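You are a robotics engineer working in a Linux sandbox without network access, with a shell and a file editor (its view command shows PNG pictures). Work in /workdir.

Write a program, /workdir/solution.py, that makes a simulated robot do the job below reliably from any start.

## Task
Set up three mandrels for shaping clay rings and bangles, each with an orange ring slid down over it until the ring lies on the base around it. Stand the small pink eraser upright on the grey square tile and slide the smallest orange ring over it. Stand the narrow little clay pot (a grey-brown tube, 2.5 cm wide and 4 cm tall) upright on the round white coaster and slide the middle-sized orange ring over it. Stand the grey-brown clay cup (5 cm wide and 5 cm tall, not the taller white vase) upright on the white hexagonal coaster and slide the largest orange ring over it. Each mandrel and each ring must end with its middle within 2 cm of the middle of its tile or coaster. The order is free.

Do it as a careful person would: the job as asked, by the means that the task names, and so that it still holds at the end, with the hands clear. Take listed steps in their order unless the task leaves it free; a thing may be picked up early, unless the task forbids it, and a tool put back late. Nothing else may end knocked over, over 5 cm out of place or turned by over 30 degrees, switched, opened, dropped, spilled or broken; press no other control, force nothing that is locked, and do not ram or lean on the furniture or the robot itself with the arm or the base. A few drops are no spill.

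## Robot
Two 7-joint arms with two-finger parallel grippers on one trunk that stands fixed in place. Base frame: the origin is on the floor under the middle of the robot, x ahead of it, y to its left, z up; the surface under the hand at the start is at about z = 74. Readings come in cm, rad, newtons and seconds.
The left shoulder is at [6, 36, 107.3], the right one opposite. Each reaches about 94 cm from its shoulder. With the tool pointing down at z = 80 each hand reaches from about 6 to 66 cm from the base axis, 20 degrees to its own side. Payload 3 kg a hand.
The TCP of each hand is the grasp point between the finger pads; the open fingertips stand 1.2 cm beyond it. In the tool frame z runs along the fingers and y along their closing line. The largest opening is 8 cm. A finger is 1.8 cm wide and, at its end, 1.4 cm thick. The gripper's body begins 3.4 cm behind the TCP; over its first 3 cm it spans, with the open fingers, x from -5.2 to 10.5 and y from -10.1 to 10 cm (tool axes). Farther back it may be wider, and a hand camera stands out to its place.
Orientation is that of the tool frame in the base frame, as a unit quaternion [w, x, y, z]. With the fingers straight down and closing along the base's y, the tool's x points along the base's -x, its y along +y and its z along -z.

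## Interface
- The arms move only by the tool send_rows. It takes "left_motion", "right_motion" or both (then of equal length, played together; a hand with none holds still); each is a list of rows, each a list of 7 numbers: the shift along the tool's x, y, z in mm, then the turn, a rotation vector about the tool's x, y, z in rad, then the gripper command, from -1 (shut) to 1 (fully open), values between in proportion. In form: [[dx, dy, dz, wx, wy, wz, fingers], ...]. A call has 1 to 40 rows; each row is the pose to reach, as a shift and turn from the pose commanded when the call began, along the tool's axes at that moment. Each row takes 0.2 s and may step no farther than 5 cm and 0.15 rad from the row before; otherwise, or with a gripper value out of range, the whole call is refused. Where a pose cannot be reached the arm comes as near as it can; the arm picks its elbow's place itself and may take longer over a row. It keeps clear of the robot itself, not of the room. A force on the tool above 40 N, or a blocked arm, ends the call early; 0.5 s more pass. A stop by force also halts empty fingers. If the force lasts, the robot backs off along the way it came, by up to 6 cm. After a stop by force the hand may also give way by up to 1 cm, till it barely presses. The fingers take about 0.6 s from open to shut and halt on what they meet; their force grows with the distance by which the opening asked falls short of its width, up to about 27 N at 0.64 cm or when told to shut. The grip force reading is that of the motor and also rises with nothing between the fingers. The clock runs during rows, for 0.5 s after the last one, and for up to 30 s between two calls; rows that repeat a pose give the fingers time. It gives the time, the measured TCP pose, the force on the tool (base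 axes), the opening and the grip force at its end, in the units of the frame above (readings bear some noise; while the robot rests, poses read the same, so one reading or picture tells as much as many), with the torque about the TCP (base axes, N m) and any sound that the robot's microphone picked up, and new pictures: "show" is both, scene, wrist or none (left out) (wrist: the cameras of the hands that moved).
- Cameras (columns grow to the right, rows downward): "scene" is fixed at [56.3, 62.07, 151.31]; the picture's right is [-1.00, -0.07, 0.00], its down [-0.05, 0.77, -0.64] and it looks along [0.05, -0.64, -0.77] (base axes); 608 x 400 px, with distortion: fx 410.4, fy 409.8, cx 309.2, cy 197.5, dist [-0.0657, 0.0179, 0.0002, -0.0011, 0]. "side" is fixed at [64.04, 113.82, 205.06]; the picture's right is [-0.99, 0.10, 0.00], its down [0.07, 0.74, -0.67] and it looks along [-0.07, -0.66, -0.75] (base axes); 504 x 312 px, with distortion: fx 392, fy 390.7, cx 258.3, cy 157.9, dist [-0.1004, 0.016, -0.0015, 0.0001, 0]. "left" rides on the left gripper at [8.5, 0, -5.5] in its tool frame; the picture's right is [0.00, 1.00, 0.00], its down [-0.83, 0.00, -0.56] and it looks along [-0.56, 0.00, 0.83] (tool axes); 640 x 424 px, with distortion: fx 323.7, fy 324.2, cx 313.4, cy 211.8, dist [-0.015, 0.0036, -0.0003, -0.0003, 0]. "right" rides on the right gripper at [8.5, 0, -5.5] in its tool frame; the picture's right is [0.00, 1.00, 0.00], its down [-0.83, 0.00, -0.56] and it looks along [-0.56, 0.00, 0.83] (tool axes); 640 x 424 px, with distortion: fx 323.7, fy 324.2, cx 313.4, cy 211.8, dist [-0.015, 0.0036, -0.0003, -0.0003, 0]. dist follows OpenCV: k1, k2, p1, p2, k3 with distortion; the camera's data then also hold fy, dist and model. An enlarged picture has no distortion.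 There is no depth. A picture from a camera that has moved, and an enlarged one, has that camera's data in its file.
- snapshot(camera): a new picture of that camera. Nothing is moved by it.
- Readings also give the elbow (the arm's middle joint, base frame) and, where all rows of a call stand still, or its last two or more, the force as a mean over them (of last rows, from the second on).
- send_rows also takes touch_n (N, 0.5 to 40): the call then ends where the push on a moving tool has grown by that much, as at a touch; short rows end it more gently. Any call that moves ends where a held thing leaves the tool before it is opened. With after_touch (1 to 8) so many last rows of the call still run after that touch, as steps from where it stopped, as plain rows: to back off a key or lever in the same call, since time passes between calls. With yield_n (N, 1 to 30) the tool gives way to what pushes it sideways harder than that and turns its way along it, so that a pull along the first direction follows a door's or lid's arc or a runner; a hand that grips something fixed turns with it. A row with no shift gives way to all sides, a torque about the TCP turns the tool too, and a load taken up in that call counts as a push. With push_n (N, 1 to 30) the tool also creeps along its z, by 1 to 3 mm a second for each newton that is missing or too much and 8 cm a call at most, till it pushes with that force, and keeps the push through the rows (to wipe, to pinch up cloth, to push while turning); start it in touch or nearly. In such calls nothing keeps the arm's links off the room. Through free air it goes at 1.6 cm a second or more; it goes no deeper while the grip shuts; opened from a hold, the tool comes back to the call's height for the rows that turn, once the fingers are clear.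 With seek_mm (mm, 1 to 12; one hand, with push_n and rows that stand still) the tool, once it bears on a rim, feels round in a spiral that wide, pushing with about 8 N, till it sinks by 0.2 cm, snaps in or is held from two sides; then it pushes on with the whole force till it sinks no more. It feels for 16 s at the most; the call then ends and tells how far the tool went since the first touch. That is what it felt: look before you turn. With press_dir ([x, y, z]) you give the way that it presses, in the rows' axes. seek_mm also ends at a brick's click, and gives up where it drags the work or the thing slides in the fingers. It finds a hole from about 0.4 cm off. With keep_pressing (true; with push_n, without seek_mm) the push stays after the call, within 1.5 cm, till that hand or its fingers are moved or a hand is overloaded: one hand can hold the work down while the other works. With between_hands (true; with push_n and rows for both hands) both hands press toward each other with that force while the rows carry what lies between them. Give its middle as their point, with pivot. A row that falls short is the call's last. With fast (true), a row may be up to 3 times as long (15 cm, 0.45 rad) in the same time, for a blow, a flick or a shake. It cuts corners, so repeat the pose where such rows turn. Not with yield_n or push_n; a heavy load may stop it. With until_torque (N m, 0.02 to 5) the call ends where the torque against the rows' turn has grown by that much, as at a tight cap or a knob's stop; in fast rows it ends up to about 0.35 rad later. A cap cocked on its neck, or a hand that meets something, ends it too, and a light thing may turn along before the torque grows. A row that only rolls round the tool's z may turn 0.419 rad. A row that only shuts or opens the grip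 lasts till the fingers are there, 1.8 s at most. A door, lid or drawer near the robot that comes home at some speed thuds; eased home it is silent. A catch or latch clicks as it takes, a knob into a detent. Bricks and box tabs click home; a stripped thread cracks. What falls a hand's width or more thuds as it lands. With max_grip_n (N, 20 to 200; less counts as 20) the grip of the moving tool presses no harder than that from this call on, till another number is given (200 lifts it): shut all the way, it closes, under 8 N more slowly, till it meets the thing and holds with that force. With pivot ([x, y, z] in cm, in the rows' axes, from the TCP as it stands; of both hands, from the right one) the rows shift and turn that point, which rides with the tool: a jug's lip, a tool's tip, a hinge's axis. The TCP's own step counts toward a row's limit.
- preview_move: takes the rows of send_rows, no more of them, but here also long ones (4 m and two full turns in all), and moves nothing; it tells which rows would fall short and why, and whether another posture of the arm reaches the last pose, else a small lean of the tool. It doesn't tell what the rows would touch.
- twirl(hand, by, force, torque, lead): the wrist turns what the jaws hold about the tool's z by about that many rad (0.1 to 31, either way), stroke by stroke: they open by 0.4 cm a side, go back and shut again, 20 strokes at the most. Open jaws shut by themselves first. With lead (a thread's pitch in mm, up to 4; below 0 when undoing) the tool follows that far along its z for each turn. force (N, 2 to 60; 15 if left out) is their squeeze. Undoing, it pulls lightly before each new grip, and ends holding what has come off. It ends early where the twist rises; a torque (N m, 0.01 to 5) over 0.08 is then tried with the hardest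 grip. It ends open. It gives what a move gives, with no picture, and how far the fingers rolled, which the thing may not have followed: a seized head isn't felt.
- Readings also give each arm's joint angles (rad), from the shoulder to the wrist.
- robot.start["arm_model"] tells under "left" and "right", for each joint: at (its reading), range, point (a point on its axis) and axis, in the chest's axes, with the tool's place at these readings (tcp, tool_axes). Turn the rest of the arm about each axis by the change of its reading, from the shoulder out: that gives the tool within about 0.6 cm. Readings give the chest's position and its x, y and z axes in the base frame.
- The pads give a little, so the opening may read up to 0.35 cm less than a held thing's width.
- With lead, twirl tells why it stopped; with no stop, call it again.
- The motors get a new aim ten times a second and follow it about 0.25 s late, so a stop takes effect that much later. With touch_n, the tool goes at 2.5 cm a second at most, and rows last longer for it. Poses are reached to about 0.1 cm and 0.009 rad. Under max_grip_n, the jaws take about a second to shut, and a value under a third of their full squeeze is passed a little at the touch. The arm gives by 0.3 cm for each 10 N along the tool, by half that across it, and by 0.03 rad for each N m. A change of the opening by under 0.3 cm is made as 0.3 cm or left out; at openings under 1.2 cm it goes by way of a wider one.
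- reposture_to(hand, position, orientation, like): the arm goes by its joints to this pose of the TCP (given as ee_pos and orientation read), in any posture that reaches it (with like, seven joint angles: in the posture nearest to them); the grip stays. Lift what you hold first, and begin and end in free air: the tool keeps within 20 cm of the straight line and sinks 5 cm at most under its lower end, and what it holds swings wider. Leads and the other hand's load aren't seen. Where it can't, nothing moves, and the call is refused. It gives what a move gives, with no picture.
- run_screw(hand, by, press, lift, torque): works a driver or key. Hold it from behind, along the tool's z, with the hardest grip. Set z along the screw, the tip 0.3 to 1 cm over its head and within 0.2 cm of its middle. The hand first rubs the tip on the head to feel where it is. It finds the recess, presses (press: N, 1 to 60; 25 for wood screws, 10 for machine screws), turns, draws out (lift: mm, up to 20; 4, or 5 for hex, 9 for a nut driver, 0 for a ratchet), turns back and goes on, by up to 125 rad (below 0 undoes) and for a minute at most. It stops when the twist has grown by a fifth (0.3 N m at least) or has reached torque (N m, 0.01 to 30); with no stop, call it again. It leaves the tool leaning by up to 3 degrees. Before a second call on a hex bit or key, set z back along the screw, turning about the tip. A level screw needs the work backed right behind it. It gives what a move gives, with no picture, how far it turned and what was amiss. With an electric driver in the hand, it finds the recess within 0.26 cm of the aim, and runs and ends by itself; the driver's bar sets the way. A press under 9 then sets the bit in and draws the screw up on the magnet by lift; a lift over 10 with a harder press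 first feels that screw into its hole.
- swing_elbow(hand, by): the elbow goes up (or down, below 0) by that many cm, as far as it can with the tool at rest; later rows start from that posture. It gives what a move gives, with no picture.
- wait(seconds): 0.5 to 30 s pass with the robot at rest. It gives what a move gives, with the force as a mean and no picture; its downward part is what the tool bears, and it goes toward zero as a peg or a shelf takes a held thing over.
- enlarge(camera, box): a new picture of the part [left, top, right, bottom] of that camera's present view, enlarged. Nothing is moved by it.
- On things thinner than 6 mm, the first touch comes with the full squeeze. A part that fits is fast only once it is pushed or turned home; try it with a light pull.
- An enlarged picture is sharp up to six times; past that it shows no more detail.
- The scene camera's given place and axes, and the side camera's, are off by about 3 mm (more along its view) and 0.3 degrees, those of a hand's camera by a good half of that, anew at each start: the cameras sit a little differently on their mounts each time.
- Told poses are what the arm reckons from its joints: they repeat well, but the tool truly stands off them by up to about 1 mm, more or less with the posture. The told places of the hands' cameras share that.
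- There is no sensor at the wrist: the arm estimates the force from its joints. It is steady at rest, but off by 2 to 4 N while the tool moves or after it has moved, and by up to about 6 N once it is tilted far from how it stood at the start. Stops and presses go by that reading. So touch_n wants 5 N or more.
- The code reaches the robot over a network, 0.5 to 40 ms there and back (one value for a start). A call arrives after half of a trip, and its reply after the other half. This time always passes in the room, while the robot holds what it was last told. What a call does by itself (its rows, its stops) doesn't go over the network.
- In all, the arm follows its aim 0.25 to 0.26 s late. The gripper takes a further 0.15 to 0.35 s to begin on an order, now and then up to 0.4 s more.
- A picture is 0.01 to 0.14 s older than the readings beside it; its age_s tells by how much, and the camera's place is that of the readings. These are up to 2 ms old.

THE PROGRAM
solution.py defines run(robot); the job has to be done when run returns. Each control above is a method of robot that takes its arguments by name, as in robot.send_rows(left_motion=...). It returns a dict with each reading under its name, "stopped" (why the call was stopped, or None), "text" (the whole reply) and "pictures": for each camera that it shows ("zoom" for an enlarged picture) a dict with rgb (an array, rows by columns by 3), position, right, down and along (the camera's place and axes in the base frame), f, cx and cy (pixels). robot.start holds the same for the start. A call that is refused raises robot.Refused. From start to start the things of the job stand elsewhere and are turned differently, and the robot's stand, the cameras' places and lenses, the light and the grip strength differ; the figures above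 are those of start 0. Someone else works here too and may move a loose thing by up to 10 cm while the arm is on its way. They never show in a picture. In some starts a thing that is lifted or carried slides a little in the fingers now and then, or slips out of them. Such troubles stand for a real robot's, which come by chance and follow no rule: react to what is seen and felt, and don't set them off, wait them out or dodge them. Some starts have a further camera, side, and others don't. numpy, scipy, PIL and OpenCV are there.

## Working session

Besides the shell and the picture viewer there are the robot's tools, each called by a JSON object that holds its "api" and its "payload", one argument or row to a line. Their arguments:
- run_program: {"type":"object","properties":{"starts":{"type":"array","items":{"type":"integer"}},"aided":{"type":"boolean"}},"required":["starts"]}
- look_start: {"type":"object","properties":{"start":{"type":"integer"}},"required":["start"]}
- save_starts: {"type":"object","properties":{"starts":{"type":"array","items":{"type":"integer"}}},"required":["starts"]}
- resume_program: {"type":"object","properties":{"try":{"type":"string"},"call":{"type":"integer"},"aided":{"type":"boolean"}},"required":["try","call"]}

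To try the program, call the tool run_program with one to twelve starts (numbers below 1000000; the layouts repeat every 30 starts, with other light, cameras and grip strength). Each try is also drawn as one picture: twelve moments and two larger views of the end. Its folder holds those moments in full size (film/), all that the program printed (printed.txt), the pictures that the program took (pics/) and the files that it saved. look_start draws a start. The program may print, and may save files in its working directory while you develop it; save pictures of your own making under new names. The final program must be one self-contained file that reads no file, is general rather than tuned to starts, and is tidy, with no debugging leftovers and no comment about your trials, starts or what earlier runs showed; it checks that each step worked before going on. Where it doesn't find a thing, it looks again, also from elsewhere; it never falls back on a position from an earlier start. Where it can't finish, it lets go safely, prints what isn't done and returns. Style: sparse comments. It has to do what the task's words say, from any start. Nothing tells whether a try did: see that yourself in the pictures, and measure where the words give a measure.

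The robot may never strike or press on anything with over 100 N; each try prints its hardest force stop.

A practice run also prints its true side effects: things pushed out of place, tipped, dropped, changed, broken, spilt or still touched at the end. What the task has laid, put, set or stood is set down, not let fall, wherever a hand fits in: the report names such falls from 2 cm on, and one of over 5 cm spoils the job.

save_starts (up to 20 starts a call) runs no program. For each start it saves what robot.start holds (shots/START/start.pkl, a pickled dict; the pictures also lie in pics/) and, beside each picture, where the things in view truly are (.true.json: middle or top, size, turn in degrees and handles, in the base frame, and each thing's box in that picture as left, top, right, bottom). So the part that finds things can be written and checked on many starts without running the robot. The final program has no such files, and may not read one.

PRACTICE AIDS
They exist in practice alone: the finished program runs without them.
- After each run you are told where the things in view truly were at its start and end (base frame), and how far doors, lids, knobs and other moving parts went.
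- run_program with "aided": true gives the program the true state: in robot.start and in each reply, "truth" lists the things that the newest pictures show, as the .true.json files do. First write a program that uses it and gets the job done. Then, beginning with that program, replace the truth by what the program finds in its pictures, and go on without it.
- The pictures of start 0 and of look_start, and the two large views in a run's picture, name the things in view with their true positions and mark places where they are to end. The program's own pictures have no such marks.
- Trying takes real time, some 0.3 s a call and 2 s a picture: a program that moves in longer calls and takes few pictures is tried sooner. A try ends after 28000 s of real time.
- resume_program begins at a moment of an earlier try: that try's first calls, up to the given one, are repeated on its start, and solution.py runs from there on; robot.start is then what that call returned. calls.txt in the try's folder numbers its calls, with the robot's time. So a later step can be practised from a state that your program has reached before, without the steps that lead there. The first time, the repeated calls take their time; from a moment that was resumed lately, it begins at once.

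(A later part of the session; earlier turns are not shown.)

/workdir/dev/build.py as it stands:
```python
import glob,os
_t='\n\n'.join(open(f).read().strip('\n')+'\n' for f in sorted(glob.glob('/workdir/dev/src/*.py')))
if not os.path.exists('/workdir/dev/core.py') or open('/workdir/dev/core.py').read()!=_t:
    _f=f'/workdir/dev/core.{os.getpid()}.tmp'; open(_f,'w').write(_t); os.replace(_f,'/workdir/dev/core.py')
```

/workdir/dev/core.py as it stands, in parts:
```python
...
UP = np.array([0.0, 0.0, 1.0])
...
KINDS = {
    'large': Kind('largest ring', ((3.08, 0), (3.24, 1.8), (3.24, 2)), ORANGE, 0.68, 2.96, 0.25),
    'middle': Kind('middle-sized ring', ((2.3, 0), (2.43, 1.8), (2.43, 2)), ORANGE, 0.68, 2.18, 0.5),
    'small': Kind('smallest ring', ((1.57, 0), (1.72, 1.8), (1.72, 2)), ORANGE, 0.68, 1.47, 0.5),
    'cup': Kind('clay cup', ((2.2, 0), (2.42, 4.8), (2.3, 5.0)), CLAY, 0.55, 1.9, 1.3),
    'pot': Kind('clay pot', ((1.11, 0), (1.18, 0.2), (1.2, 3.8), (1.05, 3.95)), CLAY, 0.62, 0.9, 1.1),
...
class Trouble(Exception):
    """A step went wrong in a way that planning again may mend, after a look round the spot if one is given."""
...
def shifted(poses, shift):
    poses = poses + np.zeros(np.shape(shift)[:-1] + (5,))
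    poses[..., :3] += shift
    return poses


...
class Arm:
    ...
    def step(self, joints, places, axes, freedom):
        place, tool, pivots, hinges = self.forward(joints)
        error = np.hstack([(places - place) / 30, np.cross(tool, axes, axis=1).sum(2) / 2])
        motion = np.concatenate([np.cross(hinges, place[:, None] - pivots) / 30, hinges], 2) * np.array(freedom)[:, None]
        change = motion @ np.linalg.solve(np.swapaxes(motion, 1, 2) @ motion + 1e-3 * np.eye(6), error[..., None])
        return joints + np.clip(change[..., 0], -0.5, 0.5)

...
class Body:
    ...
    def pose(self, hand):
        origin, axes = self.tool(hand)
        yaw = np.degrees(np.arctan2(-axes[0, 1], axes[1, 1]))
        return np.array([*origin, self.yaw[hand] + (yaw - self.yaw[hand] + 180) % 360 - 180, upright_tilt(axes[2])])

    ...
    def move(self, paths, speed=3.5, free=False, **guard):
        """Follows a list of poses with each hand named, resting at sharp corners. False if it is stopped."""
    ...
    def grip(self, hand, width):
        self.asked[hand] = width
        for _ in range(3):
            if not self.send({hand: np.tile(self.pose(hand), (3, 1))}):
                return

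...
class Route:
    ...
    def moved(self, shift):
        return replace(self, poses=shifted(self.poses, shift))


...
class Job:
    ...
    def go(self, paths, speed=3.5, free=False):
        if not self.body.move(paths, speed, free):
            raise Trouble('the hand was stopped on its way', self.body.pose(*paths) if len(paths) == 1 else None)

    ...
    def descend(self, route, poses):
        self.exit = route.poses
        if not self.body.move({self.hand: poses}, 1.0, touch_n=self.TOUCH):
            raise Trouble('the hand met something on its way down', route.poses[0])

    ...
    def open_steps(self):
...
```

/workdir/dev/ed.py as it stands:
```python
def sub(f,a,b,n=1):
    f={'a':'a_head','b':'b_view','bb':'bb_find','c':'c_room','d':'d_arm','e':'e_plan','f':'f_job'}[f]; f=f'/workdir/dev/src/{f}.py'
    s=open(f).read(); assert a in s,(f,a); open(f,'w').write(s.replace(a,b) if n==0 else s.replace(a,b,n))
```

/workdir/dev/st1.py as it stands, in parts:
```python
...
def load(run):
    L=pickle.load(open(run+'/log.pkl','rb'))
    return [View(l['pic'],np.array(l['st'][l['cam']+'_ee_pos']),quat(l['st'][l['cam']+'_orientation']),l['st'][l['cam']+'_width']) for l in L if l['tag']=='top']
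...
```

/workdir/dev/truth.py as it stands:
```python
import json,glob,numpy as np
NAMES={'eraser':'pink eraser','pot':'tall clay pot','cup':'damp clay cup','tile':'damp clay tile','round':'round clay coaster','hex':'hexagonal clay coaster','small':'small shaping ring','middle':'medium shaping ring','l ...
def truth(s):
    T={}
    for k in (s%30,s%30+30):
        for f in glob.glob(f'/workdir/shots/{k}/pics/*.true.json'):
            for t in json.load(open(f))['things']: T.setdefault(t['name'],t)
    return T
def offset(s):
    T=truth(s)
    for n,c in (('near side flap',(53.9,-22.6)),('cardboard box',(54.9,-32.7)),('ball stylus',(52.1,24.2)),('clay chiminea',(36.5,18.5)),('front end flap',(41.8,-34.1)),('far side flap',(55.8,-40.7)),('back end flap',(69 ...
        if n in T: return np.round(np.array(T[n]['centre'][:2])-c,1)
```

```bash
cd /workdir; cat dev/harness.py dev/inject.py dev/lg.py dev/mv.py; ls runs/033_start536 | head; python3 dev/lg.py runs/033_start536 | head -70
```

```text
import sys,os,re,pickle,time,traceback,importlib.util,numpy as np
sys.path.insert(0,'/workdir/dev')
from truth import NAMES,offset
class Rec:
    def __init__(s,robot):
        s.r=robot; s.start=robot.start; s.Refused=robot.Refused; s.st={k:v for k,v in robot.start.items() if k!='pictures'}; s.log=[]; s.T={}; s.n=0; s.f=open('log.txt','w'); s.tag='start'; s.job=None; s.flaps={}; s.moves=[]
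        s.see(robot.start)
        for c,p in robot.start['pictures'].items():
            if c in('left','right'): s.log.append(dict(tag='start',cam=c,pic=p,st=dict(s.st),truth=dict(s.T)))
    def say(s,*a): print(f"[{s.n} {s.st['t']:.0f}s]",*a,file=s.f,flush=True)
    def see(s,rep):
        inv={v:k for k,v in NAMES.items()}; s.fresh=set()
        for t in rep.get('truth') or []:
            if 'flap' in t['name']:
                a=t['now']
                old=s.flaps.get(t['name'])
                if old is not None and old!=a: s.say('FLAP',t['name'],old,a,s.tag,*[(h,s.st[h+'_ee_pos'],s.st[h+'_joint angles']) for h in('left','right') if abs(s.st[h+'_ee_pos'][1])<55])
                s.flaps[t['name']]=a
            if t['name'] in inv:
                n=inv[t['name']]; o=s.T.get(n); s.fresh.add(n)
                held=s.job and s.job.load and s.job.load.name==n
                if o and not held and np.linalg.norm(np.subtract(o['centre'],t['centre']))>.25 and not o.get('held'): s.say('TRUTH MOVED',n,o['centre'],'->',t['centre'],'tilt',t['tilt'],'yaw',o['yaw'],t['yaw'])
                s.T[n]=dict(t,held=bool(held))
    def __getattr__(s,name):
        f=getattr(s.r,name)
        def call(**kw):
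            rep=f(**kw); s.n+=1
            s.st.update({k:v for k,v in rep.items() if k not in('pictures','truth','arm_model')})
            s.moves.append((s.n,name,s.tag,{k:v for k,v in s.st.items() if k.startswith(('left_','right_'))},kw))
            if name=='send_rows' and kw.get('show'): s.see(rep)
            if name=='snapshot':
                s.see(rep); c=kw['camera']; j=s.job
                s.log.append(dict(tag=s.tag,n=s.n,cam=c,pic=rep['pictures'][c],st={k:v for k,v in s.st.items() if k not in('arm_model','text','truth')},truth=dict(s.T),fresh=set(s.fresh),
                    mount=j and j.body.mount[c].copy(),wood=j and j.body.wood[c],load=j and j.load and vars(j.load).copy(),things=j and {k:vars(v).copy() for k,v in j.things.items()}))
            extra=[l for l in rep.get('text','').split('\n') if ': [' not in l and not re.match(r'(t|left_\w+|right_\w+|truth|pictures?|stops so far):',l)] if name!='snapshot' else []
            extra=[l for l in extra if not l.startswith('hardest press of base')]
            if name=='reposture_to': kw={}
            if extra and s.tag=='put' and 'touch_n' in kw and 'changed by as' in extra[0]: s.say('   touch',*re.findall(r'row \d+|[\d.]+ N',extra[0]),len(kw[s.job.hand+'_motion']))
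            elif extra: s.say(name,s.tag,{k:v for k,v in kw.items() if 'motion' not in k},' | '.join(extra)[:260])
            return rep
        return call
def fmt(x):
    if isinstance(x,np.ndarray): return str(np.round(x,2).tolist())
    if isinstance(x,float): return f'{x:.2f}'
    if isinstance(x,(tuple,list)): return '('+', '.join(fmt(y) for y in x[:5])+')'
    n=type(x).__name__
    if n=='Thing': return f'{x.name}@{fmt(x.centre)}'+('' if x.axis[2]>.9999 else f' ax{fmt(x.axis)}')
    if n=='Route': return f'{x.hand} {fmt(x.poses[0])} aside {np.linalg.norm(x.poses[2,:2]-x.poses[0,:2]):.0f} cost {x.cost:.1f}'
    if n=='Goal': return f'goal({x.base},{x.mandrel},{fmt(x.spot)})'+('' if x.axes[2,2]>.9 else ' LAY')
    if n=='View': return 'view'
    return str(x)
def trace(rec,owner,name,tag=False,show=True):
    if not hasattr(owner,name): return
    f=getattr(owner,name)
    def g(*a,**k):
        old=rec.tag; args=[x for x in a if type(x).__name__ not in('Job','Planner','Body')]
        if tag: rec.tag=name; rec.say('>',name,*map(fmt,args))
        try: r=f(*a,**k)
        finally: rec.tag=old
        if show and not tag: rec.say('  ',name,*map(fmt,args[:1]),'->',fmt(r))
        return r
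    setattr(owner,name,g)
def go(robot,patch=None):
    spec=importlib.util.spec_from_file_location('core','/workdir/dev/core.py'); core=importlib.util.module_from_spec(spec); sys.modules['core']=core; spec.loader.exec_module(core)
    rec=Rec(robot); rec.seed=int(re.findall(r'start(\d+)',os.getcwd())[0])
    init=core.Job.__init__
    def init2(self,r): init(self,r); rec.job=self
    core.Job.__init__=init2
    core.print=lambda *a:(rec.say('PRINT',*a),print(*a))
    def err(th,fresh=True):
        t=rec.T.get(th.name)
        if not t: return ''
        return f" ERR {fmt(th.centre-t['centre'])} tilt {np.degrees(np.arccos(min(th.axis[2],1))):.0f}/{t['tilt']}"+(f" dir {np.degrees(np.arctan2(th.axis[1],th.axis[0])):.0f}/{t['yaw']}" if t['tilt']>30 else '')+('' if th.name in rec.fresh else ' stale')
    find=core.find
    def find2(name,chart,others,known=None):
        r=find(name,chart,others,known); rec.say('   find',name,len(chart.views),fmt(r),(f'like {core.likeness(r,chart.views,others):.2f}'+err(r)) if r else ('MISS '+(f'like {core.likeness(known,chart.views,others):.2f}'+err(known) if known else '')))
        return r
    core.find=find2
    sight=core.Job.sight
    def sight2(self,name,views):
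        r=sight(self,name,views)
        if len(views)>1: rec.say('   refine',name,'like 1',err(self.things[name]))
        return r
    core.Job.sight=sight2
    look=core.Job.look
    def look2(self):
        v=look(self)
        if self.load: rec.say('   load',fmt(self.load.centre),f'up {core.upright_tilt(self.load.axis):.0f} w {self.body.width(self.hand)} like {core.likeness(v.screens[0],[v],self.others(None)):.2f}',err(v.screens[0]))
        return v
    core.Job.look=look2
    if patch: patch(core,rec)
    for n in('survey','pick','put','look_round','inspect','leave'): trace(rec,core.Job,n,True)
    trace(rec,core.Planner,'outlook'); trace(rec,core.Job,'unwind',True)
    try: core.run(rec); rec.say('END')
    except Exception as e: rec.say('CRASH',traceback.format_exc()); print('CRASH',repr(e))
    finally: pickle.dump(rec.log,open('log.pkl','wb')); pickle.dump(rec.moves,open('moves.pkl','wb'))
import numpy as np
def drops(counts,high=1.5):
    def patch(core,rec):
        rng=np.random.default_rng(rec.seed); left=dict(counts); deliver=core.Job.deliver
        def deliver2(J,goal):
            n=J.load.name
            if not(goal and goal.base and left.get(n)): return deliver(J,goal)
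            left[n]-=1; P=J.planner; h=J.hand; a=J.body.pose(h)[:2]; b=goal.point(J.things)[:2]; up=core.upright_tilt(J.load.axis); best=None
            for k in range(40):
                u=rng.uniform(); spot=a*u+b*(1-u)+rng.normal(0,2+k/5,2)
                if not J.edge-36<spot[0]<J.edge-8: continue
                tilts=[t for t in (up+48,up-48,up+60,up-60) if -42<t<60] if n in core.MANDRELS else [up+rng.uniform(-15,15)]
                if not tilts: tilts=[0.]
                t=tilts[rng.integers(len(tilts))]; g=core.Goal(spot=spot); P.clear_of(); lows,_=P.low_poses(J.load,g,P.yaws(h),t)
                r=core.cheapest(P.routes(h,core.shifted(lows,high*core.UP),J.load,1.,3.))
                if r.cost<9: break
            rec.say('INJECT',n,spot.round(1),round(t-up))
            J.travel(h,r.poses[::-1]); J.go({h:r.poses[2::-1]},1.5); J.body.grip(h,8.); J.go({h:r.poses[1:]},1.5); J.body.grip(h,0.); J.aimed=None
            raise core.Trouble('injected',J.body.pose(h))
        core.Job.deliver=deliver2
    return patch
import sys,re,os
for f in sys.argv[1:]:
    print('==',f)
    for l in open(f+'/log.txt'):
        l=l.rstrip(); m=re.search(r'ERR \[(.*?)\] tilt (\d+)/([\d.]+)',l); k=re.search(r'like (-?[\d.]+)',l)
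        if m and 'MISS' not in l:
            e=[float(x) for x in m[1].split(',')]
            if (max(map(abs,e))<.4 or 'stale' in l) and abs(float(m[2])-float(m[3]))<8 and float(k[1])>.6 and ' dir ' not in l: continue
        if 'touch row' in l and not os.environ.get('V') or 'outlook' in l or 'untwist' in l or 'inspect' in l and 'FLAP' not in l: continue
        c=re.search(r'> (pick|put).*cost ([\d.]+)',l)
        if c and float(c[2])<5 and not os.environ.get('V'): continue
        print(re.sub(r'\s+',' ',l).replace(', ',',')[:190])
import pickle,sys,numpy as np
sys.path.insert(0,'/workdir/dev'); from base import quat
np.set_printoptions(precision=2,suppress=True,linewidth=200)
M=pickle.load(open(f'runs/{sys.argv[1]}/moves.pkl','rb')); h=sys.argv[4] if len(sys.argv)>4 else 'left'
for n,name,tag,st,kw in M:
    if int(sys.argv[2])<=n<=int(sys.argv[3]) and name!='snapshot':
        a=quat(st[h+'_orientation']); print(n,name[:4],tag[:4],np.array(st[h+'_ee_pos']).round(1),round(np.degrees(np.arctan2(-a[0,1],a[1,1]))),round(np.degrees(np.arctan2(a[2,0],-a[2,2]))),np.array(st[h+'_joint angles']),np.array(st[h+'_force']).round(),st[h+'_width'])
calls.txt
film
film.png
log.pkl
log.txt
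moves.pkl
pics
printed.txt
solution.py
== runs/033_start536
[0 0s] > survey
[54 89s] INJECT eraser [47.3 -0.2] 48
[64 106s] PRINT Trying again: injected.
[64 106s] > look_round [47.43,0.06,81.44,60.01,20.5]
[70 112s] find eraser 3 eraser@[47.78,0.59,74.91] ax[0.46,0.89,0.04] like 1.00 ERR [-0.02,-0.11,0.11] tilt 88/90 dir 63/151.0
[70 112s] > pick eraser left [47.93,0.88,75.67,62.66,42.0] aside 0 cost 9.0
[73 144s] find eraser 1 eraser@[47.75,0.55,74.91] ax[0.46,0.89,0.04] like 1.09 ERR [-0.05,-0.15,0.11] tilt 88/90 dir 63/151.0
[75 147s] find eraser 1 eraser@[47.77,0.59,74.91] ax[0.47,0.88,0.04] like 1.02 ERR [-0.03,-0.11,0.11] tilt 88/90 dir 62/151.0
[76 150s] send_rows pick {'touch_n': 9} stopped in row 6 (left hand): the force on the tool changed by as much as was asked; the commanded pose now lies on the row's line,as far along as the
[76 150s] PRINT Trying again: the hand met something on its way down.
[77 152s] > look_round [47.92,0.89,75.67,62.66,42.0]
[84 158s] find eraser 3 eraser@[47.77,0.58,74.91] ax[0.48,0.88,0.04] like 1.05 ERR [-0.03,-0.12,0.11] tilt 88/90 dir 61/151.0
[84 158s] > pick eraser left [47.82,0.67,75.5,-118.79,0.0] aside 0 cost 5.9
[91 198s] find eraser 1 eraser@[47.8,0.65,74.91] ax[0.47,0.88,0.04] like 1.07 ERR [0.0,-0.05,0.11] tilt 88/90 dir 62/151.0
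[93 201s] find eraser 1 eraser@[47.8,0.63,74.91] ax[0.48,0.88,0.04] like 1.04 ERR [-0.0,-0.07,0.11] tilt 88/90 dir 61/151.0
[94 204s] send_rows pick {'touch_n': 9} stopped in row 6 (left hand): the force on the tool changed by as much as was asked; the commanded pose now lies on the row's line,as far along as the
[94 204s] PRINT Trying again: the hand met something on its way down.
[95 205s] > look_round [47.84,0.71,75.5,-118.79,0.0]
[103 213s] find eraser 3 eraser@[47.77,0.71,74.9] ax[0.48,0.88,0.03] like 1.14 ERR [-0.03,0.01,0.1] tilt 88/90 dir 62/151.0
[103 213s] > pick eraser left [47.77,0.71,75.5,-28.38,0.0] aside 3 cost 6.6
[106 244s] find eraser 1 eraser@[47.74,0.65,74.9] ax[0.47,0.88,0.03] like 1.10 ERR [-0.06,-0.05,0.1] tilt 88/90 dir 62/151.0
[108 247s] find eraser 1 eraser@[47.77,0.63,74.9] ax[0.45,0.89,0.03] like 1.03 ERR [-0.03,-0.07,0.1] tilt 88/90 dir 63/151.0
[109 251s] send_rows pick {'touch_n': 9} stopped in row 10 (left hand): the force on the tool changed by as much as was asked; the commanded pose now lies on the row's line,as far along as t
[109 251s] PRINT Trying again: the hand met something on its way down.
[110 254s] > look_round [47.77,0.63,75.5,-28.38,0.0]
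[118 261s] find eraser 3 eraser@[47.75,0.72,74.94] ax[0.46,0.89,0.07] like 1.16 ERR [-0.05,0.02,0.14] tilt 86/90 dir 63/151.0
[118 261s] > pick eraser right [47.91,1.05,75.64,62.78,50.0] aside 0 cost 12.5
[129 310s] find eraser 1 eraser@[47.78,0.7,74.94] ax[0.46,0.89,0.07] like 1.00 ERR [-0.02,-0.0,0.14] tilt 86/90 dir 63/151.0
[131 312s] find eraser 1 eraser@[47.78,0.65,74.94] ax[0.46,0.88,0.07] like 0.99 ERR [-0.02,-0.05,0.14] tilt 86/90 dir 62/151.0
[132 315s] send_rows pick {'touch_n': 9} stopped in row 6 (right hand): the force on the tool changed by as much as was asked; the commanded pose now lies on the row's line,as far along as t
[132 315s] PRINT Trying again: the hand met something on its way down.
[133 317s] > look_round [47.94,0.98,75.64,62.78,50.0]
[140 324s] find eraser 3 eraser@[47.79,0.71,74.94] ax[0.47,0.88,0.07] like 1.00 ERR [-0.01,0.01,0.14] tilt 86/90 dir 62/151.0
[140 324s] > pick eraser left [47.96,1.04,75.64,62.03,50.0] aside 0 cost 25.2
[151 371s] find eraser 1 eraser@[47.78,0.54,74.94] ax[0.46,0.89,0.07] like 1.07 ERR [-0.02,-0.16,0.14] tilt 86/90 dir 63/151.0
[153 375s] find eraser 1 eraser@[47.82,0.58,74.94] ax[0.46,0.89,0.07] like 1.04 ERR [0.02,-0.12,0.14] tilt 86/90 dir 63/151.0
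[154 378s] send_rows pick {'touch_n': 9} stopped in row 6 (left hand): the force on the tool changed by as much as was asked; the commanded pose now lies on the row's line,as far along as th
[154 378s] PRINT Trying again: the hand met something on its way down.
[155 379s] > look_round [47.99,0.9,75.64,62.03,50.0]
[162 386s] find eraser 3 eraser@[47.76,0.55,74.95] ax[0.47,0.88,0.08] like 1.08 ERR [-0.04,-0.15,0.15] tilt 86/90 dir 62/151.0
[162 386s] > pick eraser left [47.89,0.8,75.68,-118.39,-31.0] aside 0 cost 9.8
[170 427s] find eraser 1 eraser@[47.77,0.61,74.95] ax[0.48,0.87,0.08] like 0.95 ERR [-0.03,-0.09,0.15] tilt 86/90 dir 61/151.0
[172 430s] find eraser 1 eraser@[47.76,0.61,74.95] ax[0.46,0.88,0.08] like 0.83 ERR [-0.04,-0.09,0.15] tilt 86/90 dir 62/151.0
[173 433s] send_rows pick {'touch_n': 9} stopped in row 6 (left hand): the force on the tool changed by as much as was asked; the commanded pose now lies on the row's line,as far along as th
[173 433s] PRINT Trying again: the hand met something on its way down.
[174 435s] > look_round [47.9,0.86,75.68,-118.39,-31.0]
[182 443s] find eraser 3 eraser@[47.74,0.73,74.95] ax[0.47,0.88,0.07] like 1.14 ERR [-0.06,0.03,0.15] tilt 86/90 dir 62/151.0
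[182 443s] > pick eraser right [47.62,0.8,75.67,152.08,24.0] aside 0 cost 7.0
[194 492s] find eraser 1 eraser@[47.85,0.76,74.95] ax[0.49,0.87,0.07] like 0.97 ERR [0.05,0.06,0.15] tilt 86/90 dir 61/151.0
[196 495s] find eraser 1 eraser@[47.85,0.75,74.95] ax[0.5,0.86,0.07] like 0.84 ERR [0.05,0.05,0.15] tilt 86/90 dir 60/151.0
[197 498s] send_rows pick {'touch_n': 9} stopped in row 6 (right hand): the force on the tool changed by as much as was asked; the commanded pose now lies on the row's line,as far along as t
[197 498s] PRINT Trying again: the hand met something on its way down.
[198 500s] > look_round [47.73,0.82,75.67,152.08,24.0]
[205 507s] find eraser 3 eraser@[47.81,0.77,74.94] ax[0.48,0.87,0.06] like 0.96 ERR [0.01,0.07,0.14] tilt 86/90 dir 61/151.0
[205 507s] > pick eraser left [47.81,0.77,75.5,-208.99,0.0] aside 0 cost 8.3
[217 553s] find eraser 1 eraser@[47.8,0.68,74.94] ax[0.52,0.85,0.06] like 0.88 ERR [0.0,-0.02,0.14] tilt 86/90 dir 59/151.0
[219 556s] find eraser 1 eraser@[47.79,0.68,74.94] ax[0.52,0.85,0.06] like 0.66 ERR [-0.01,-0.02,0.14] tilt 86/90 dir 58/151.0
[220 559s] send_rows pick {'touch_n': 9} stopped in row 6 (left hand): the force on the tool changed by as much as was asked; the commanded pose now lies on the row's line,as far along as th
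[220 559s] PRINT Trying again: the hand met something on its way down.
[221 561s] > look_round [47.79,0.68,75.5,-208.99,0.0]
[230 571s] find eraser 3 eraser@[47.85,0.67,75.01] ax[0.48,0.87,0.13] like 1.11 ERR [0.05,-0.03,0.21] tilt 83/90 dir 61/151.0
[230 571s] > pick eraser right [48.03,0.99,75.64,60.75,50.0] aside 0 cost 26.2
[243 620s] find eraser 1 eraser@[47.82,0.7,75.01] ax[0.46,0.88,0.13] like 0.97 ERR [0.02,-0.0,0.21] tilt 83/90 dir 62/151.0
[245 622s] find eraser 1 eraser@[47.82,0.68,75.01] ax[0.46,0.88,0.13] like 0.93 ERR [0.02,-0.02,0.21] tilt 83/90 dir 62/151.0
[246 625s] send_rows pick {'touch_n': 9} stopped in row 6 (right hand): the force on the tool changed by as much as was asked; the commanded pose now lies on the row's line,as far along as t
[246 625s] PRINT Trying again: the hand met something on its way down.
[247 627s] > look_round [47.99,1.0,75.64,60.75,50.0]
[254 634s] find eraser 3 eraser@[47.82,0.75,75.01] ax[0.48,0.87,0.13] like 0.91 ERR [0.02,0.05,0.21] tilt 83/90 dir 61/151.0
[254 634s] > pick eraser left [47.93,0.97,75.67,61.35,24.0] aside 0 cost 15.4Traceback (most recent call last):
  File "/workdir/dev/lg.py", line 12, in <module>
    print(re.sub(r'\s+',' ',l).replace(', ',',')[:190])
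    ~~~~~^^^^^^^^^^^^^^^^^^^^^^^^^^^^^^^^^^^^^^^^^^^^^^
BrokenPipeError: [Errno 32] Broken pipe
```

```bash
cd /workdir; python3 dev/mv.py 033_start536 70 112; grep -n "stopped in row" runs/033_start536/log.txt | head -3; python3 - <<'E'
import pickle,numpy as np
M=pickle.load(open('runs/033_start536/moves.pkl','rb'))
for n,name,tag,st,kw in M:
    if n in (76,94,109): print(n,np.round(kw['left_motion'],2)[:, :3].tolist(), st)
L=pickle.load(open('runs/033_start536/log.pkl','rb'))
for e in L:
    if e.get('n') in (93,):
        for k,v in e['truth'].items(): print(k,v)
        print(e['things'])
E
cat dev/show.py; cat dev/crop.py
```

```text
71 send pick [46.9 -0.8 85. ] 70 36 [ 0.93  0.39 -0.3   2.23  1.24  0.76  0.84] [ 0. -0. -1.] 3.46
72 send pick [47.9  0.9 82.6] 63 42 [ 0.82  0.49 -0.3   2.15  1.22  0.95  0.68] [ 1.  1. -2.] 3.46
74 send pick [48.   0.9 78.7] 63 42 [ 0.8   0.58 -0.27  2.11  1.28  0.93  0.61] [0. 2. 0.] 3.46
76 send pick [48.   0.8 76.2] 63 42 [ 0.78  0.64 -0.24  2.08  1.32  0.91  0.56] [ 2.  1. -0.] 3.46
77 send star [47.9  0.9 82.6] 63 42 [ 0.79  0.48 -0.27  2.15  1.22  0.94  0.68] [-1.  1. -2.] 3.46
78 send look [49.4  0.8 85. ] 62 33 [ 0.87  0.43 -0.31  2.14  1.03  0.85  0.85] [ 0.  1. -2.] 7.99
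79 send look [50.9  0.9 85.1] 60 22 [ 0.95  0.45 -0.37  2.11  0.84  0.76  1.  ] [-0.  0. -1.] 7.99
81 send look [44.8  5.9 85. ] 60 22 [ 0.97  0.27 -0.37  2.38  0.85  0.66  0.94] [-0. -0. -2.] 7.99
83 send look [45.  -4.1 85. ] 90 22 [ 1.15  0.38 -0.34  2.26  1.08  0.43  1.45] [ 0.  1. -1.] 7.99
85 send pick [46.8 -2.2 88.4] 44 12 [ 1.11  0.35 -0.4   2.15  0.53  0.75  1.09] [ 0. -0. -2.] 3.46
86 repo pick [46.8 -2.3 88.4] 44 12 [0.71 0.32 0.   2.17 0.34 0.69 1.22] [ 1.  0. -3.] 3.46
87 send pick [48.5 -0.4 88.2] -3 3 [0.67 0.33 0.03 2.16 0.03 0.69 0.62] [ 0. -0.  0.] 3.46
88 send pick [48.7  0.2 87.3] -44 0 [ 0.57  0.33  0.12  2.2  -0.07  0.61 -0.02] [-1. -0. -1.] 3.46
89 send pick [48.2  0.6 83.6] -85 0 [ 0.46  0.41  0.23  2.21 -0.18  0.55 -0.66] [-1. -0. -2.] 3.46
90 send pick [47.8  0.6 82.5] -119 0 [ 0.35  0.44  0.33  2.22 -0.29  0.52 -1.16] [-0. -0. -2.] 3.46
92 send pick [47.8  0.7 78.6] -119 0 [ 0.38  0.53  0.29  2.2  -0.35  0.45 -1.13] [ 0.  1. -1.] 3.46
94 send pick [47.9  0.7 76. ] -119 0 [ 0.39  0.6   0.27  2.17 -0.37  0.41 -1.12] [-0. -0. -0.] 3.46
95 send star [47.8  0.7 82.5] -119 0 [ 0.33  0.44  0.35  2.22 -0.29  0.52 -1.18] [-1. -1. -2.] 3.46
96 send look [49.3  0.8 85. ] -104 11 [ 0.48  0.42  0.23  2.11 -0.41  0.74 -0.8 ] [-0. -2. -2.] 7.99
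97 send look [50.8  0.6 84.9] -90 22 [ 0.58  0.53  0.17  1.91 -0.43  1.03 -0.55] [-1.  1. -2.] 7.99
99 send look [44.8  5.8 85. ] -90 22 [ 0.56  0.34  0.17  2.22 -0.44  0.9  -0.5 ] [-1. -0. -1.] 7.99
101 send look [44.9  1.7 90. ] -90 22 [ 0.59  0.31  0.22  2.1  -0.37  1.05 -0.52] [-0. -1. -2.] 7.99
102 send look [44.8 -4.3 90. ] -90 22 [ 0.65  0.43  0.24  1.92 -0.38  1.15 -0.47] [-0. -0. -2.] 7.99
104 send pick [45.1 -0.4 90. ] -52 8 [ 0.56  0.28  0.2   2.16 -0.1   0.85 -0.08] [-0. -0. -1.] 4.21
105 send pick [45.1  2.1 82.5] -28 0 [ 0.58  0.36  0.13  2.33 -0.1   0.46  0.29] [-1.  0. -1.] 4.21
107 send pick [45.2  2.1 79.2] -28 0 [ 0.59  0.44  0.11  2.31 -0.12  0.39  0.31] [-0. -0.  0.] 4.21
109 send pick [47.8  0.6 76. ] -28 0 [ 0.6   0.58  0.09  2.19 -0.14  0.38  0.31] [-0.  1.  1.] 4.21
110 send star [45.1  2.  82.5] -28 0 [ 0.58  0.36  0.13  2.33 -0.1   0.45  0.3 ] [-1.  0. -1.] 4.21
111 send look [48.   1.4 85. ] -45 11 [ 0.52  0.42  0.18  2.09 -0.12  0.84 -0.01] [ 0.  0. -2.] 7.99
112 send look [50.8  0.6 85. ] -60 22 [ 0.55  0.57  0.17  1.82 -0.25  1.14 -0.18] [-0. -1. -1.] 7.99
26:[76 150s] send_rows pick {'touch_n': 9} stopped in row 6 (left hand): the force on the tool changed by as much as was asked; the commanded pose now lies on the row's line, as far along as the tool got
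37:[94 204s] send_rows pick {'touch_n': 9} stopped in row 6 (left hand): the force on the tool changed by as much as was asked; the commanded pose now lies on the row's line, as far along as the tool got
48:[109 251s] send_rows pick {'touch_n': 9} stopped in row 10 (left hand): the force on the tool changed by as much as was asked; the commanded pose now lies on the row's line, as far along as the tool got
76 [[-6.11, 0.1, 6.93], [-12.23, 0.2, 13.85], [-16.81, 0.27, 19.04], [-16.81, 0.27, 19.04], [-20.16, 0.25, 22.75], [-20.16, 0.25, 22.75]] {'left_ee_pos': [48.03, 0.82, 76.22], 'left_orientation': [-0.303, -0.484, 0.799, -0.188], 'left_force': [1.9, 1.0, -0.3], 'left_torque': [-0.09, -0.02, -0.11], 'left_width': 3.46, 'left_finger_force': 0.1, 'left_joint angles': [0.78, 0.644, -0.243, 2.082, 1.318, 0.908, 0.564], 'left_elbow': [25.49, 19.6, 127.71], 'right_ee_pos': [48.07, -61.96, 108.03], 'right_orientation': [0.0, -0.002, 1.0, 0.0], 'right_force': [-0.8, -2.4, -0.7], 'right_torque': [0.26, -0.31, 0.08], 'right_width': 7.99, 'right_finger_force': 0.0, 'right_joint angles': [-0.637, -0.164, 0.08, 2.234, 0.014, 1.073, -0.567], 'right_elbow': [8.82, -37.19, 139.81], 'left_mean force': [0.46, 0.87, -2.46], 'right_mean force': [-1.75, -2.72, 0.25]}
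94 [[0.02, 0.08, 9.34], [0.03, 0.16, 18.68], [0.05, 0.22, 26.0], [0.05, 0.22, 26.0], [0.03, 0.2, 31.0], [0.03, 0.2, 31.0]] {'left_ee_pos': [47.94, 0.74, 75.98], 'left_orientation': [0.0, 0.862, 0.508, -0.002], 'left_force': [-0.4, -0.5, -0.4], 'left_torque': [0.03, -0.17, 0.08], 'left_width': 3.46, 'left_finger_force': 0.1, 'left_joint angles': [0.394, 0.602, 0.265, 2.175, -0.37, 0.408, -1.121], 'left_elbow': [27.7, 24.6, 128.81], 'right_ee_pos': [48.07, -61.96, 108.02], 'right_orientation': [0.0, -0.002, 1.0, 0.0], 'right_force': [0.4, -2.6, -0.2], 'right_torque': [0.19, -0.12, 0.07], 'right_width': 7.99, 'right_finger_force': 0.0, 'right_joint angles': [-0.635, -0.164, 0.08, 2.234, 0.014, 1.073, -0.567], 'right_elbow': [8.8, -37.22, 139.79], 'left_mean force': [0.46, 0.87, -2.46], 'right_mean force': [-1.75, -2.72, 0.25]}
109 [[-0.02, -0.21, 9.84], [-0.05, -0.43, 19.68], [-0.05, -0.47, 21.6], [-2.65, -0.47, 22.5], [-11.95, -0.47, 25.74], [-21.24, -0.48, 28.97], [-30.07, -0.48, 32.04], [-30.07, -0.48, 32.04], [-30.08, -0.48, 37.04], [-30.08, -0.48, 37.04]] {'left_ee_pos': [47.8, 0.63, 75.95], 'left_orientation': [-0.001, 0.245, 0.97, 0.001], 'left_force': [-0.1, 0.8, 0.6], 'left_torque': [0.04, -0.01, -0.03], 'left_width': 4.21, 'left_finger_force': 0.2, 'left_joint angles': [0.599, 0.579, 0.091, 2.185, -0.136, 0.384, 0.307], 'left_elbow': [25.58, 21.8, 129.22], 'right_ee_pos': [48.06, -61.98, 108.02], 'right_orientation': [0.0, -0.002, 1.0, 0.0], 'right_force': [-1.8, -2.0, -2.8], 'right_torque': [0.13, -0.36, 0.12], 'right_width': 7.99, 'right_finger_force': 0.0, 'right_joint angles': [-0.635, -0.164, 0.079, 2.232, 0.014, 1.073, -0.567], 'right_elbow': [8.69, -37.19, 139.8], 'left_mean force': [0.46, 0.87, -2.46], 'right_mean force': [-1.75, -2.72, 0.25]}
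eraser {'name': 'pink eraser', 'centre': [47.8, 0.7, 74.8], 'size': [1.7, 1.7, 2.4], 'yaw': 151.0, 'tilt': 90, 'foot_top_z': [73.9, 75.8], 'held': False}
tile {'name': 'damp clay tile', 'centre': [52.5, 1.0, 74.3], 'size': [6.9, 6.9, 0.7], 'yaw': -90.0, 'tilt': 0, 'foot_top_z': [74.0, 74.7], 'held': False}
small {'name': 'small shaping ring', 'centre': [61.0, 20.0, 75.0], 'size': [3.4, 3.4, 2.0], 'yaw': -90.0, 'tilt': 0, 'foot_top_z': [74.0, 76.0], 'held': False}
pot {'name': 'tall clay pot', 'centre': [32.3, 19.0, 76.1], 'size': [2.5, 2.5, 4.0], 'yaw': -90.0, 'tilt': 0, 'foot_top_z': [74.1, 78.1], 'held': False}
round {'name': 'round clay coaster', 'centre': [48.0, 10.5, 74.3], 'size': [7.6, 7.7, 0.7], 'yaw': -90.0, 'tilt': 0, 'foot_top_z': [74.0, 74.7], 'held': False}
middle {'name': 'medium shaping ring', 'centre': [61.0, 28.0, 75.0], 'size': [4.8, 4.8, 2.0], 'yaw': -90.0, 'tilt': 0, 'foot_top_z': [74.0, 76.0], 'held': False}
cup {'name': 'damp clay cup', 'centre': [26.0, -1.0, 76.6], 'size': [5.0, 4.9, 5.1], 'yaw': -90.0, 'tilt': 1, 'foot_top_z': [74.0, 79.1], 'held': False}
hex {'name': 'hexagonal clay coaster', 'centre': [58.0, 10.0, 74.3], 'size': [7.6, 6.7, 0.7], 'yaw': -90.0, 'tilt': 0, 'foot_top_z': [74.0, 74.7], 'held': False}
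large {'name': 'large shaping ring', 'centre': [59.0, 37.0, 75.0], 'size': [6.4, 6.4, 2.0], 'yaw': -90.0, 'tilt': 0, 'foot_top_z': [74.0, 76.0], 'held': False}
{'large': {'name': 'large', 'centre': array([59.08629864, 36.76598619, 75.        ]), 'axes': array([[1., 0., 0.],
       [0., 1., 0.],
       [0., 0., 1.]])}, 'middle': {'name': 'middle', 'centre': array([61.10705582, 27.77761369, 75.        ]), 'axes': array([[1., 0., 0.],
       [0., 1., 0.],
       [0., 0., 1.]])}, 'small': {'name': 'small', 'centre': array([61.03621175, 19.86465667, 75.        ]), 'axes': array([[1., 0., 0.],
       [0., 1., 0.],
       [0., 0., 1.]])}, 'cup': {'name': 'cup', 'centre': array([25.88568811, -1.05361361, 76.5       ]), 'axes': array([[1., 0., 0.],
       [0., 1., 0.],
       [0., 0., 1.]])}, 'pot': {'name': 'pot', 'centre': array([32.23818884, 19.02057496, 75.975     ]), 'axes': array([[1., 0., 0.],
       [0., 1., 0.],
       [0., 0., 1.]])}, 'hex': {'name': 'hex', 'centre': array([58.02104444, 10.02130873, 74.35      ]), 'axes': array([[ 0.86858004, -0.49554891,  0.        ],
       [ 0.49554891,  0.86858004,  0.        ],
       [ 0.        ,  0.        ,  1.        ]])}, 'round': {'name': 'round', 'centre': array([47.96119954, 10.50735079, 74.35      ]), 'axes': array([[1., 0., 0.],
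       [0., 1., 0.],
       [0., 0., 1.]])}, 'eraser': {'name': 'eraser', 'centre': array([47.80400562,  0.64962717, 74.90865636]), 'axes': array([[ 1.94246392e-02, -8.81599934e-01,  4.71597540e-01],
       [ 3.62814715e-02,  4.71997412e-01,  8.80853051e-01],
       [-9.99152810e-01,  2.81254054e-18,  4.11541223e-02]])}, 'tile': {'name': 'tile', 'centre': array([52.47069284,  0.87422836, 74.35000007]), 'axes': array([[ 0.71209207, -0.7020861 ,  0.        ],
       [ 0.7020861 ,  0.71209207,  0.        ],
       [ 0.        ,  0.        ,  1.        ]])}}
from off import *
run=sys.argv[1]; L=pickle.load(open(f'runs/{run}/log.pkl','rb')); ims=[]
for n in map(int,sys.argv[2:]):
    l=min((l for l in L if 'n' in l),key=lambda l:abs(l['n']-n)); v=mkview(l); im=v.rgb.copy(); st=l['st']; h=l['cam']; o=np.array(st[h+'_ee_pos']); R=quat(st[h+'_orientation']); v.eye=o+R@l['mount']
    ths=[Thing(**t) for t in l['things'].values()]+([Thing(**l['load']).carried(o,R)] if l['load'] else [])
    for t in ths:
        if unit(t.centre-v.eye)@v.matrix[2]>.5:
            for p,w,c in edges(t,v.eye,v.project,0):
                for x in v.project(p): cv2.circle(im,tuple(map(int,x)),1,(0,255,0),-1)
    cv2.putText(im,str(l['n']),(5,20),0,.7,(255,255,255),2); ims.append(im)
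ims+=[0*ims[0]]*(len(ims)%2)
cv2.imwrite('dev/m1.png',np.vstack([np.hstack(ims[i:i+2]) for i in range(0,len(ims),2)])[...,::-1])
from off import *
run,name=sys.argv[1:3]; L=[l for l in pickle.load(open(f'runs/{run}/log.pkl','rb')) if 'n' in l]; ims=[]
for l in L:
    if any(int(a.split('-')[0])<=l['n']<=int(a.split('-')[-1]) for a in sys.argv[3:]):
        v=mkview(l); st=l['st']; h=l['cam']; o=np.array(st[h+'_ee_pos']); R=quat(st[h+'_orientation']); v.eye=o+R@l['mount']
        c=np.array(l['truth'][name]['centre']); p=v.project(c); size=213; r=max(KINDS[name].radius,KINDS[name].height/2)*1.9*324/((c-v.eye)@v.matrix[2]); k=size/2/r
        im=cv2.warpAffine(v.rgb[...,::-1],np.array([[k,0,size/2-k*p[0]],[0,k,size/2-k*p[1]]]),(size,size),flags=cv2.INTER_CUBIC); im=np.clip(im*(120/max(im.mean(),1)),0,255).astype(np.uint8)
        cv2.putText(im,str(l['n']),(5,20),0,.6,(0,255,0),2); ims.append(im)
sheet(ims,'dev/m1.png',6)
```

```bash
cd /workdir; python3 dev/show.py 033_start536 91 93 106 108
```

```text
(no output)
```

View /workdir/dev/m1.png

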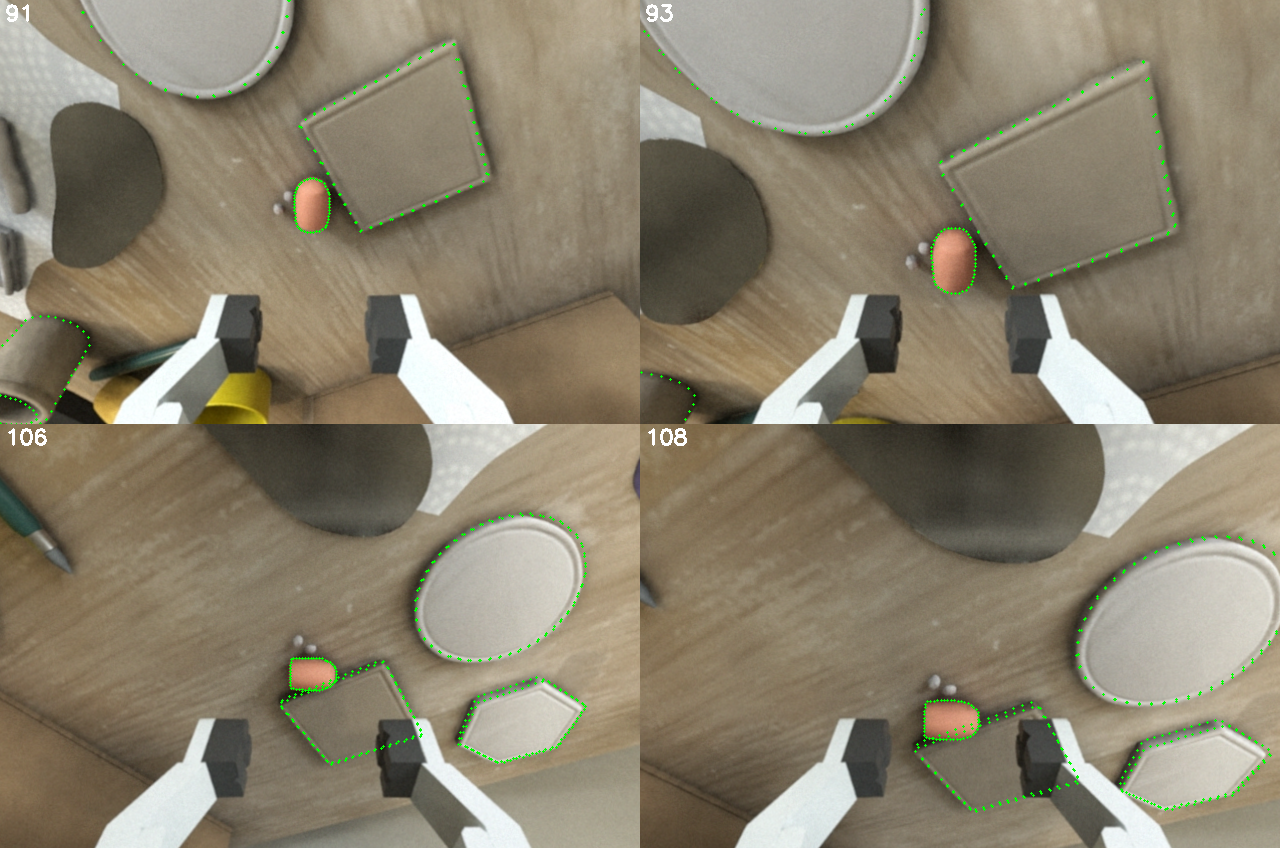

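```bash
cd /workdir; python3 - <<'E'
import sys; sys.path.insert(0,'dev')
from ed import sub
sub('f','''    def descend(self, route, poses):
        self.exit = route.poses
        if not self.body.move({self.hand: poses}, 1.0, touch_n=self.TOUCH):
            raise Trouble('the hand met something on its way down', route.poses[0])
''','''    def descend(self, route, poses, leeway=0.0):
        """A touch within the leeway of the end, as of a fingertip on a base, only ends the descent."""
        self.exit = route.poses
        if not self.body.move({self.hand: poses}, 1.0, touch_n=self.TOUCH):
            here = self.body.pose(self.hand)
            if np.linalg.norm(here[:3] - poses[-1][:3]) >= leeway:
                raise Trouble('the hand met something on its way down', route.poses[0])
            self.go({self.hand: [shifted(here, 0.1 * UP)]})
''')
sub('f','''        self.descend(route, route.poses[2::-1])
        self.body.grip(hand, 0.0)
''','''        self.descend(route, route.poses[2::-1], leeway=0.7)
        route = route.moved((self.body.pose(hand) - route.poses[0])[:3])
        self.body.grip(hand, 0.0)
''')
sub('f','''        hand, thing = route.hand, self.things[name]
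        load = in_hand''','''        hand, thing = route.hand, self.things[name]
        self.picks[name] += 1
        load = in_hand''')
sub('f','''        self.spots, self.attempts, self.planned, self.checked = [], 0, 0.0, set()
''','''        self.spots, self.attempts, self.planned, self.checked = [], 0, 0.0, set()
        self.picks = dict.fromkeys(KINDS, 0)
''')
sub('f','''        """The first open step, unless it is hard and will be easier once the other sets are done."""
        put_off = []
        for name, goal in self.open_steps():
''','''        """The first open step, unless it keeps failing, or is hard and will be easier once the other sets are done."""
        put_off = []
        for name, goal in sorted(self.open_steps(), key=lambda step: self.picks[step[0]] // 5):
''')
E
python3 dev/build.py; cat solution.py
```

```text
import sys; sys.path.insert(0,'/workdir/dev')
import harness, inject
def run(robot): harness.go(robot, inject.drops(dict(eraser=1,pot=2,cup=2)))
```

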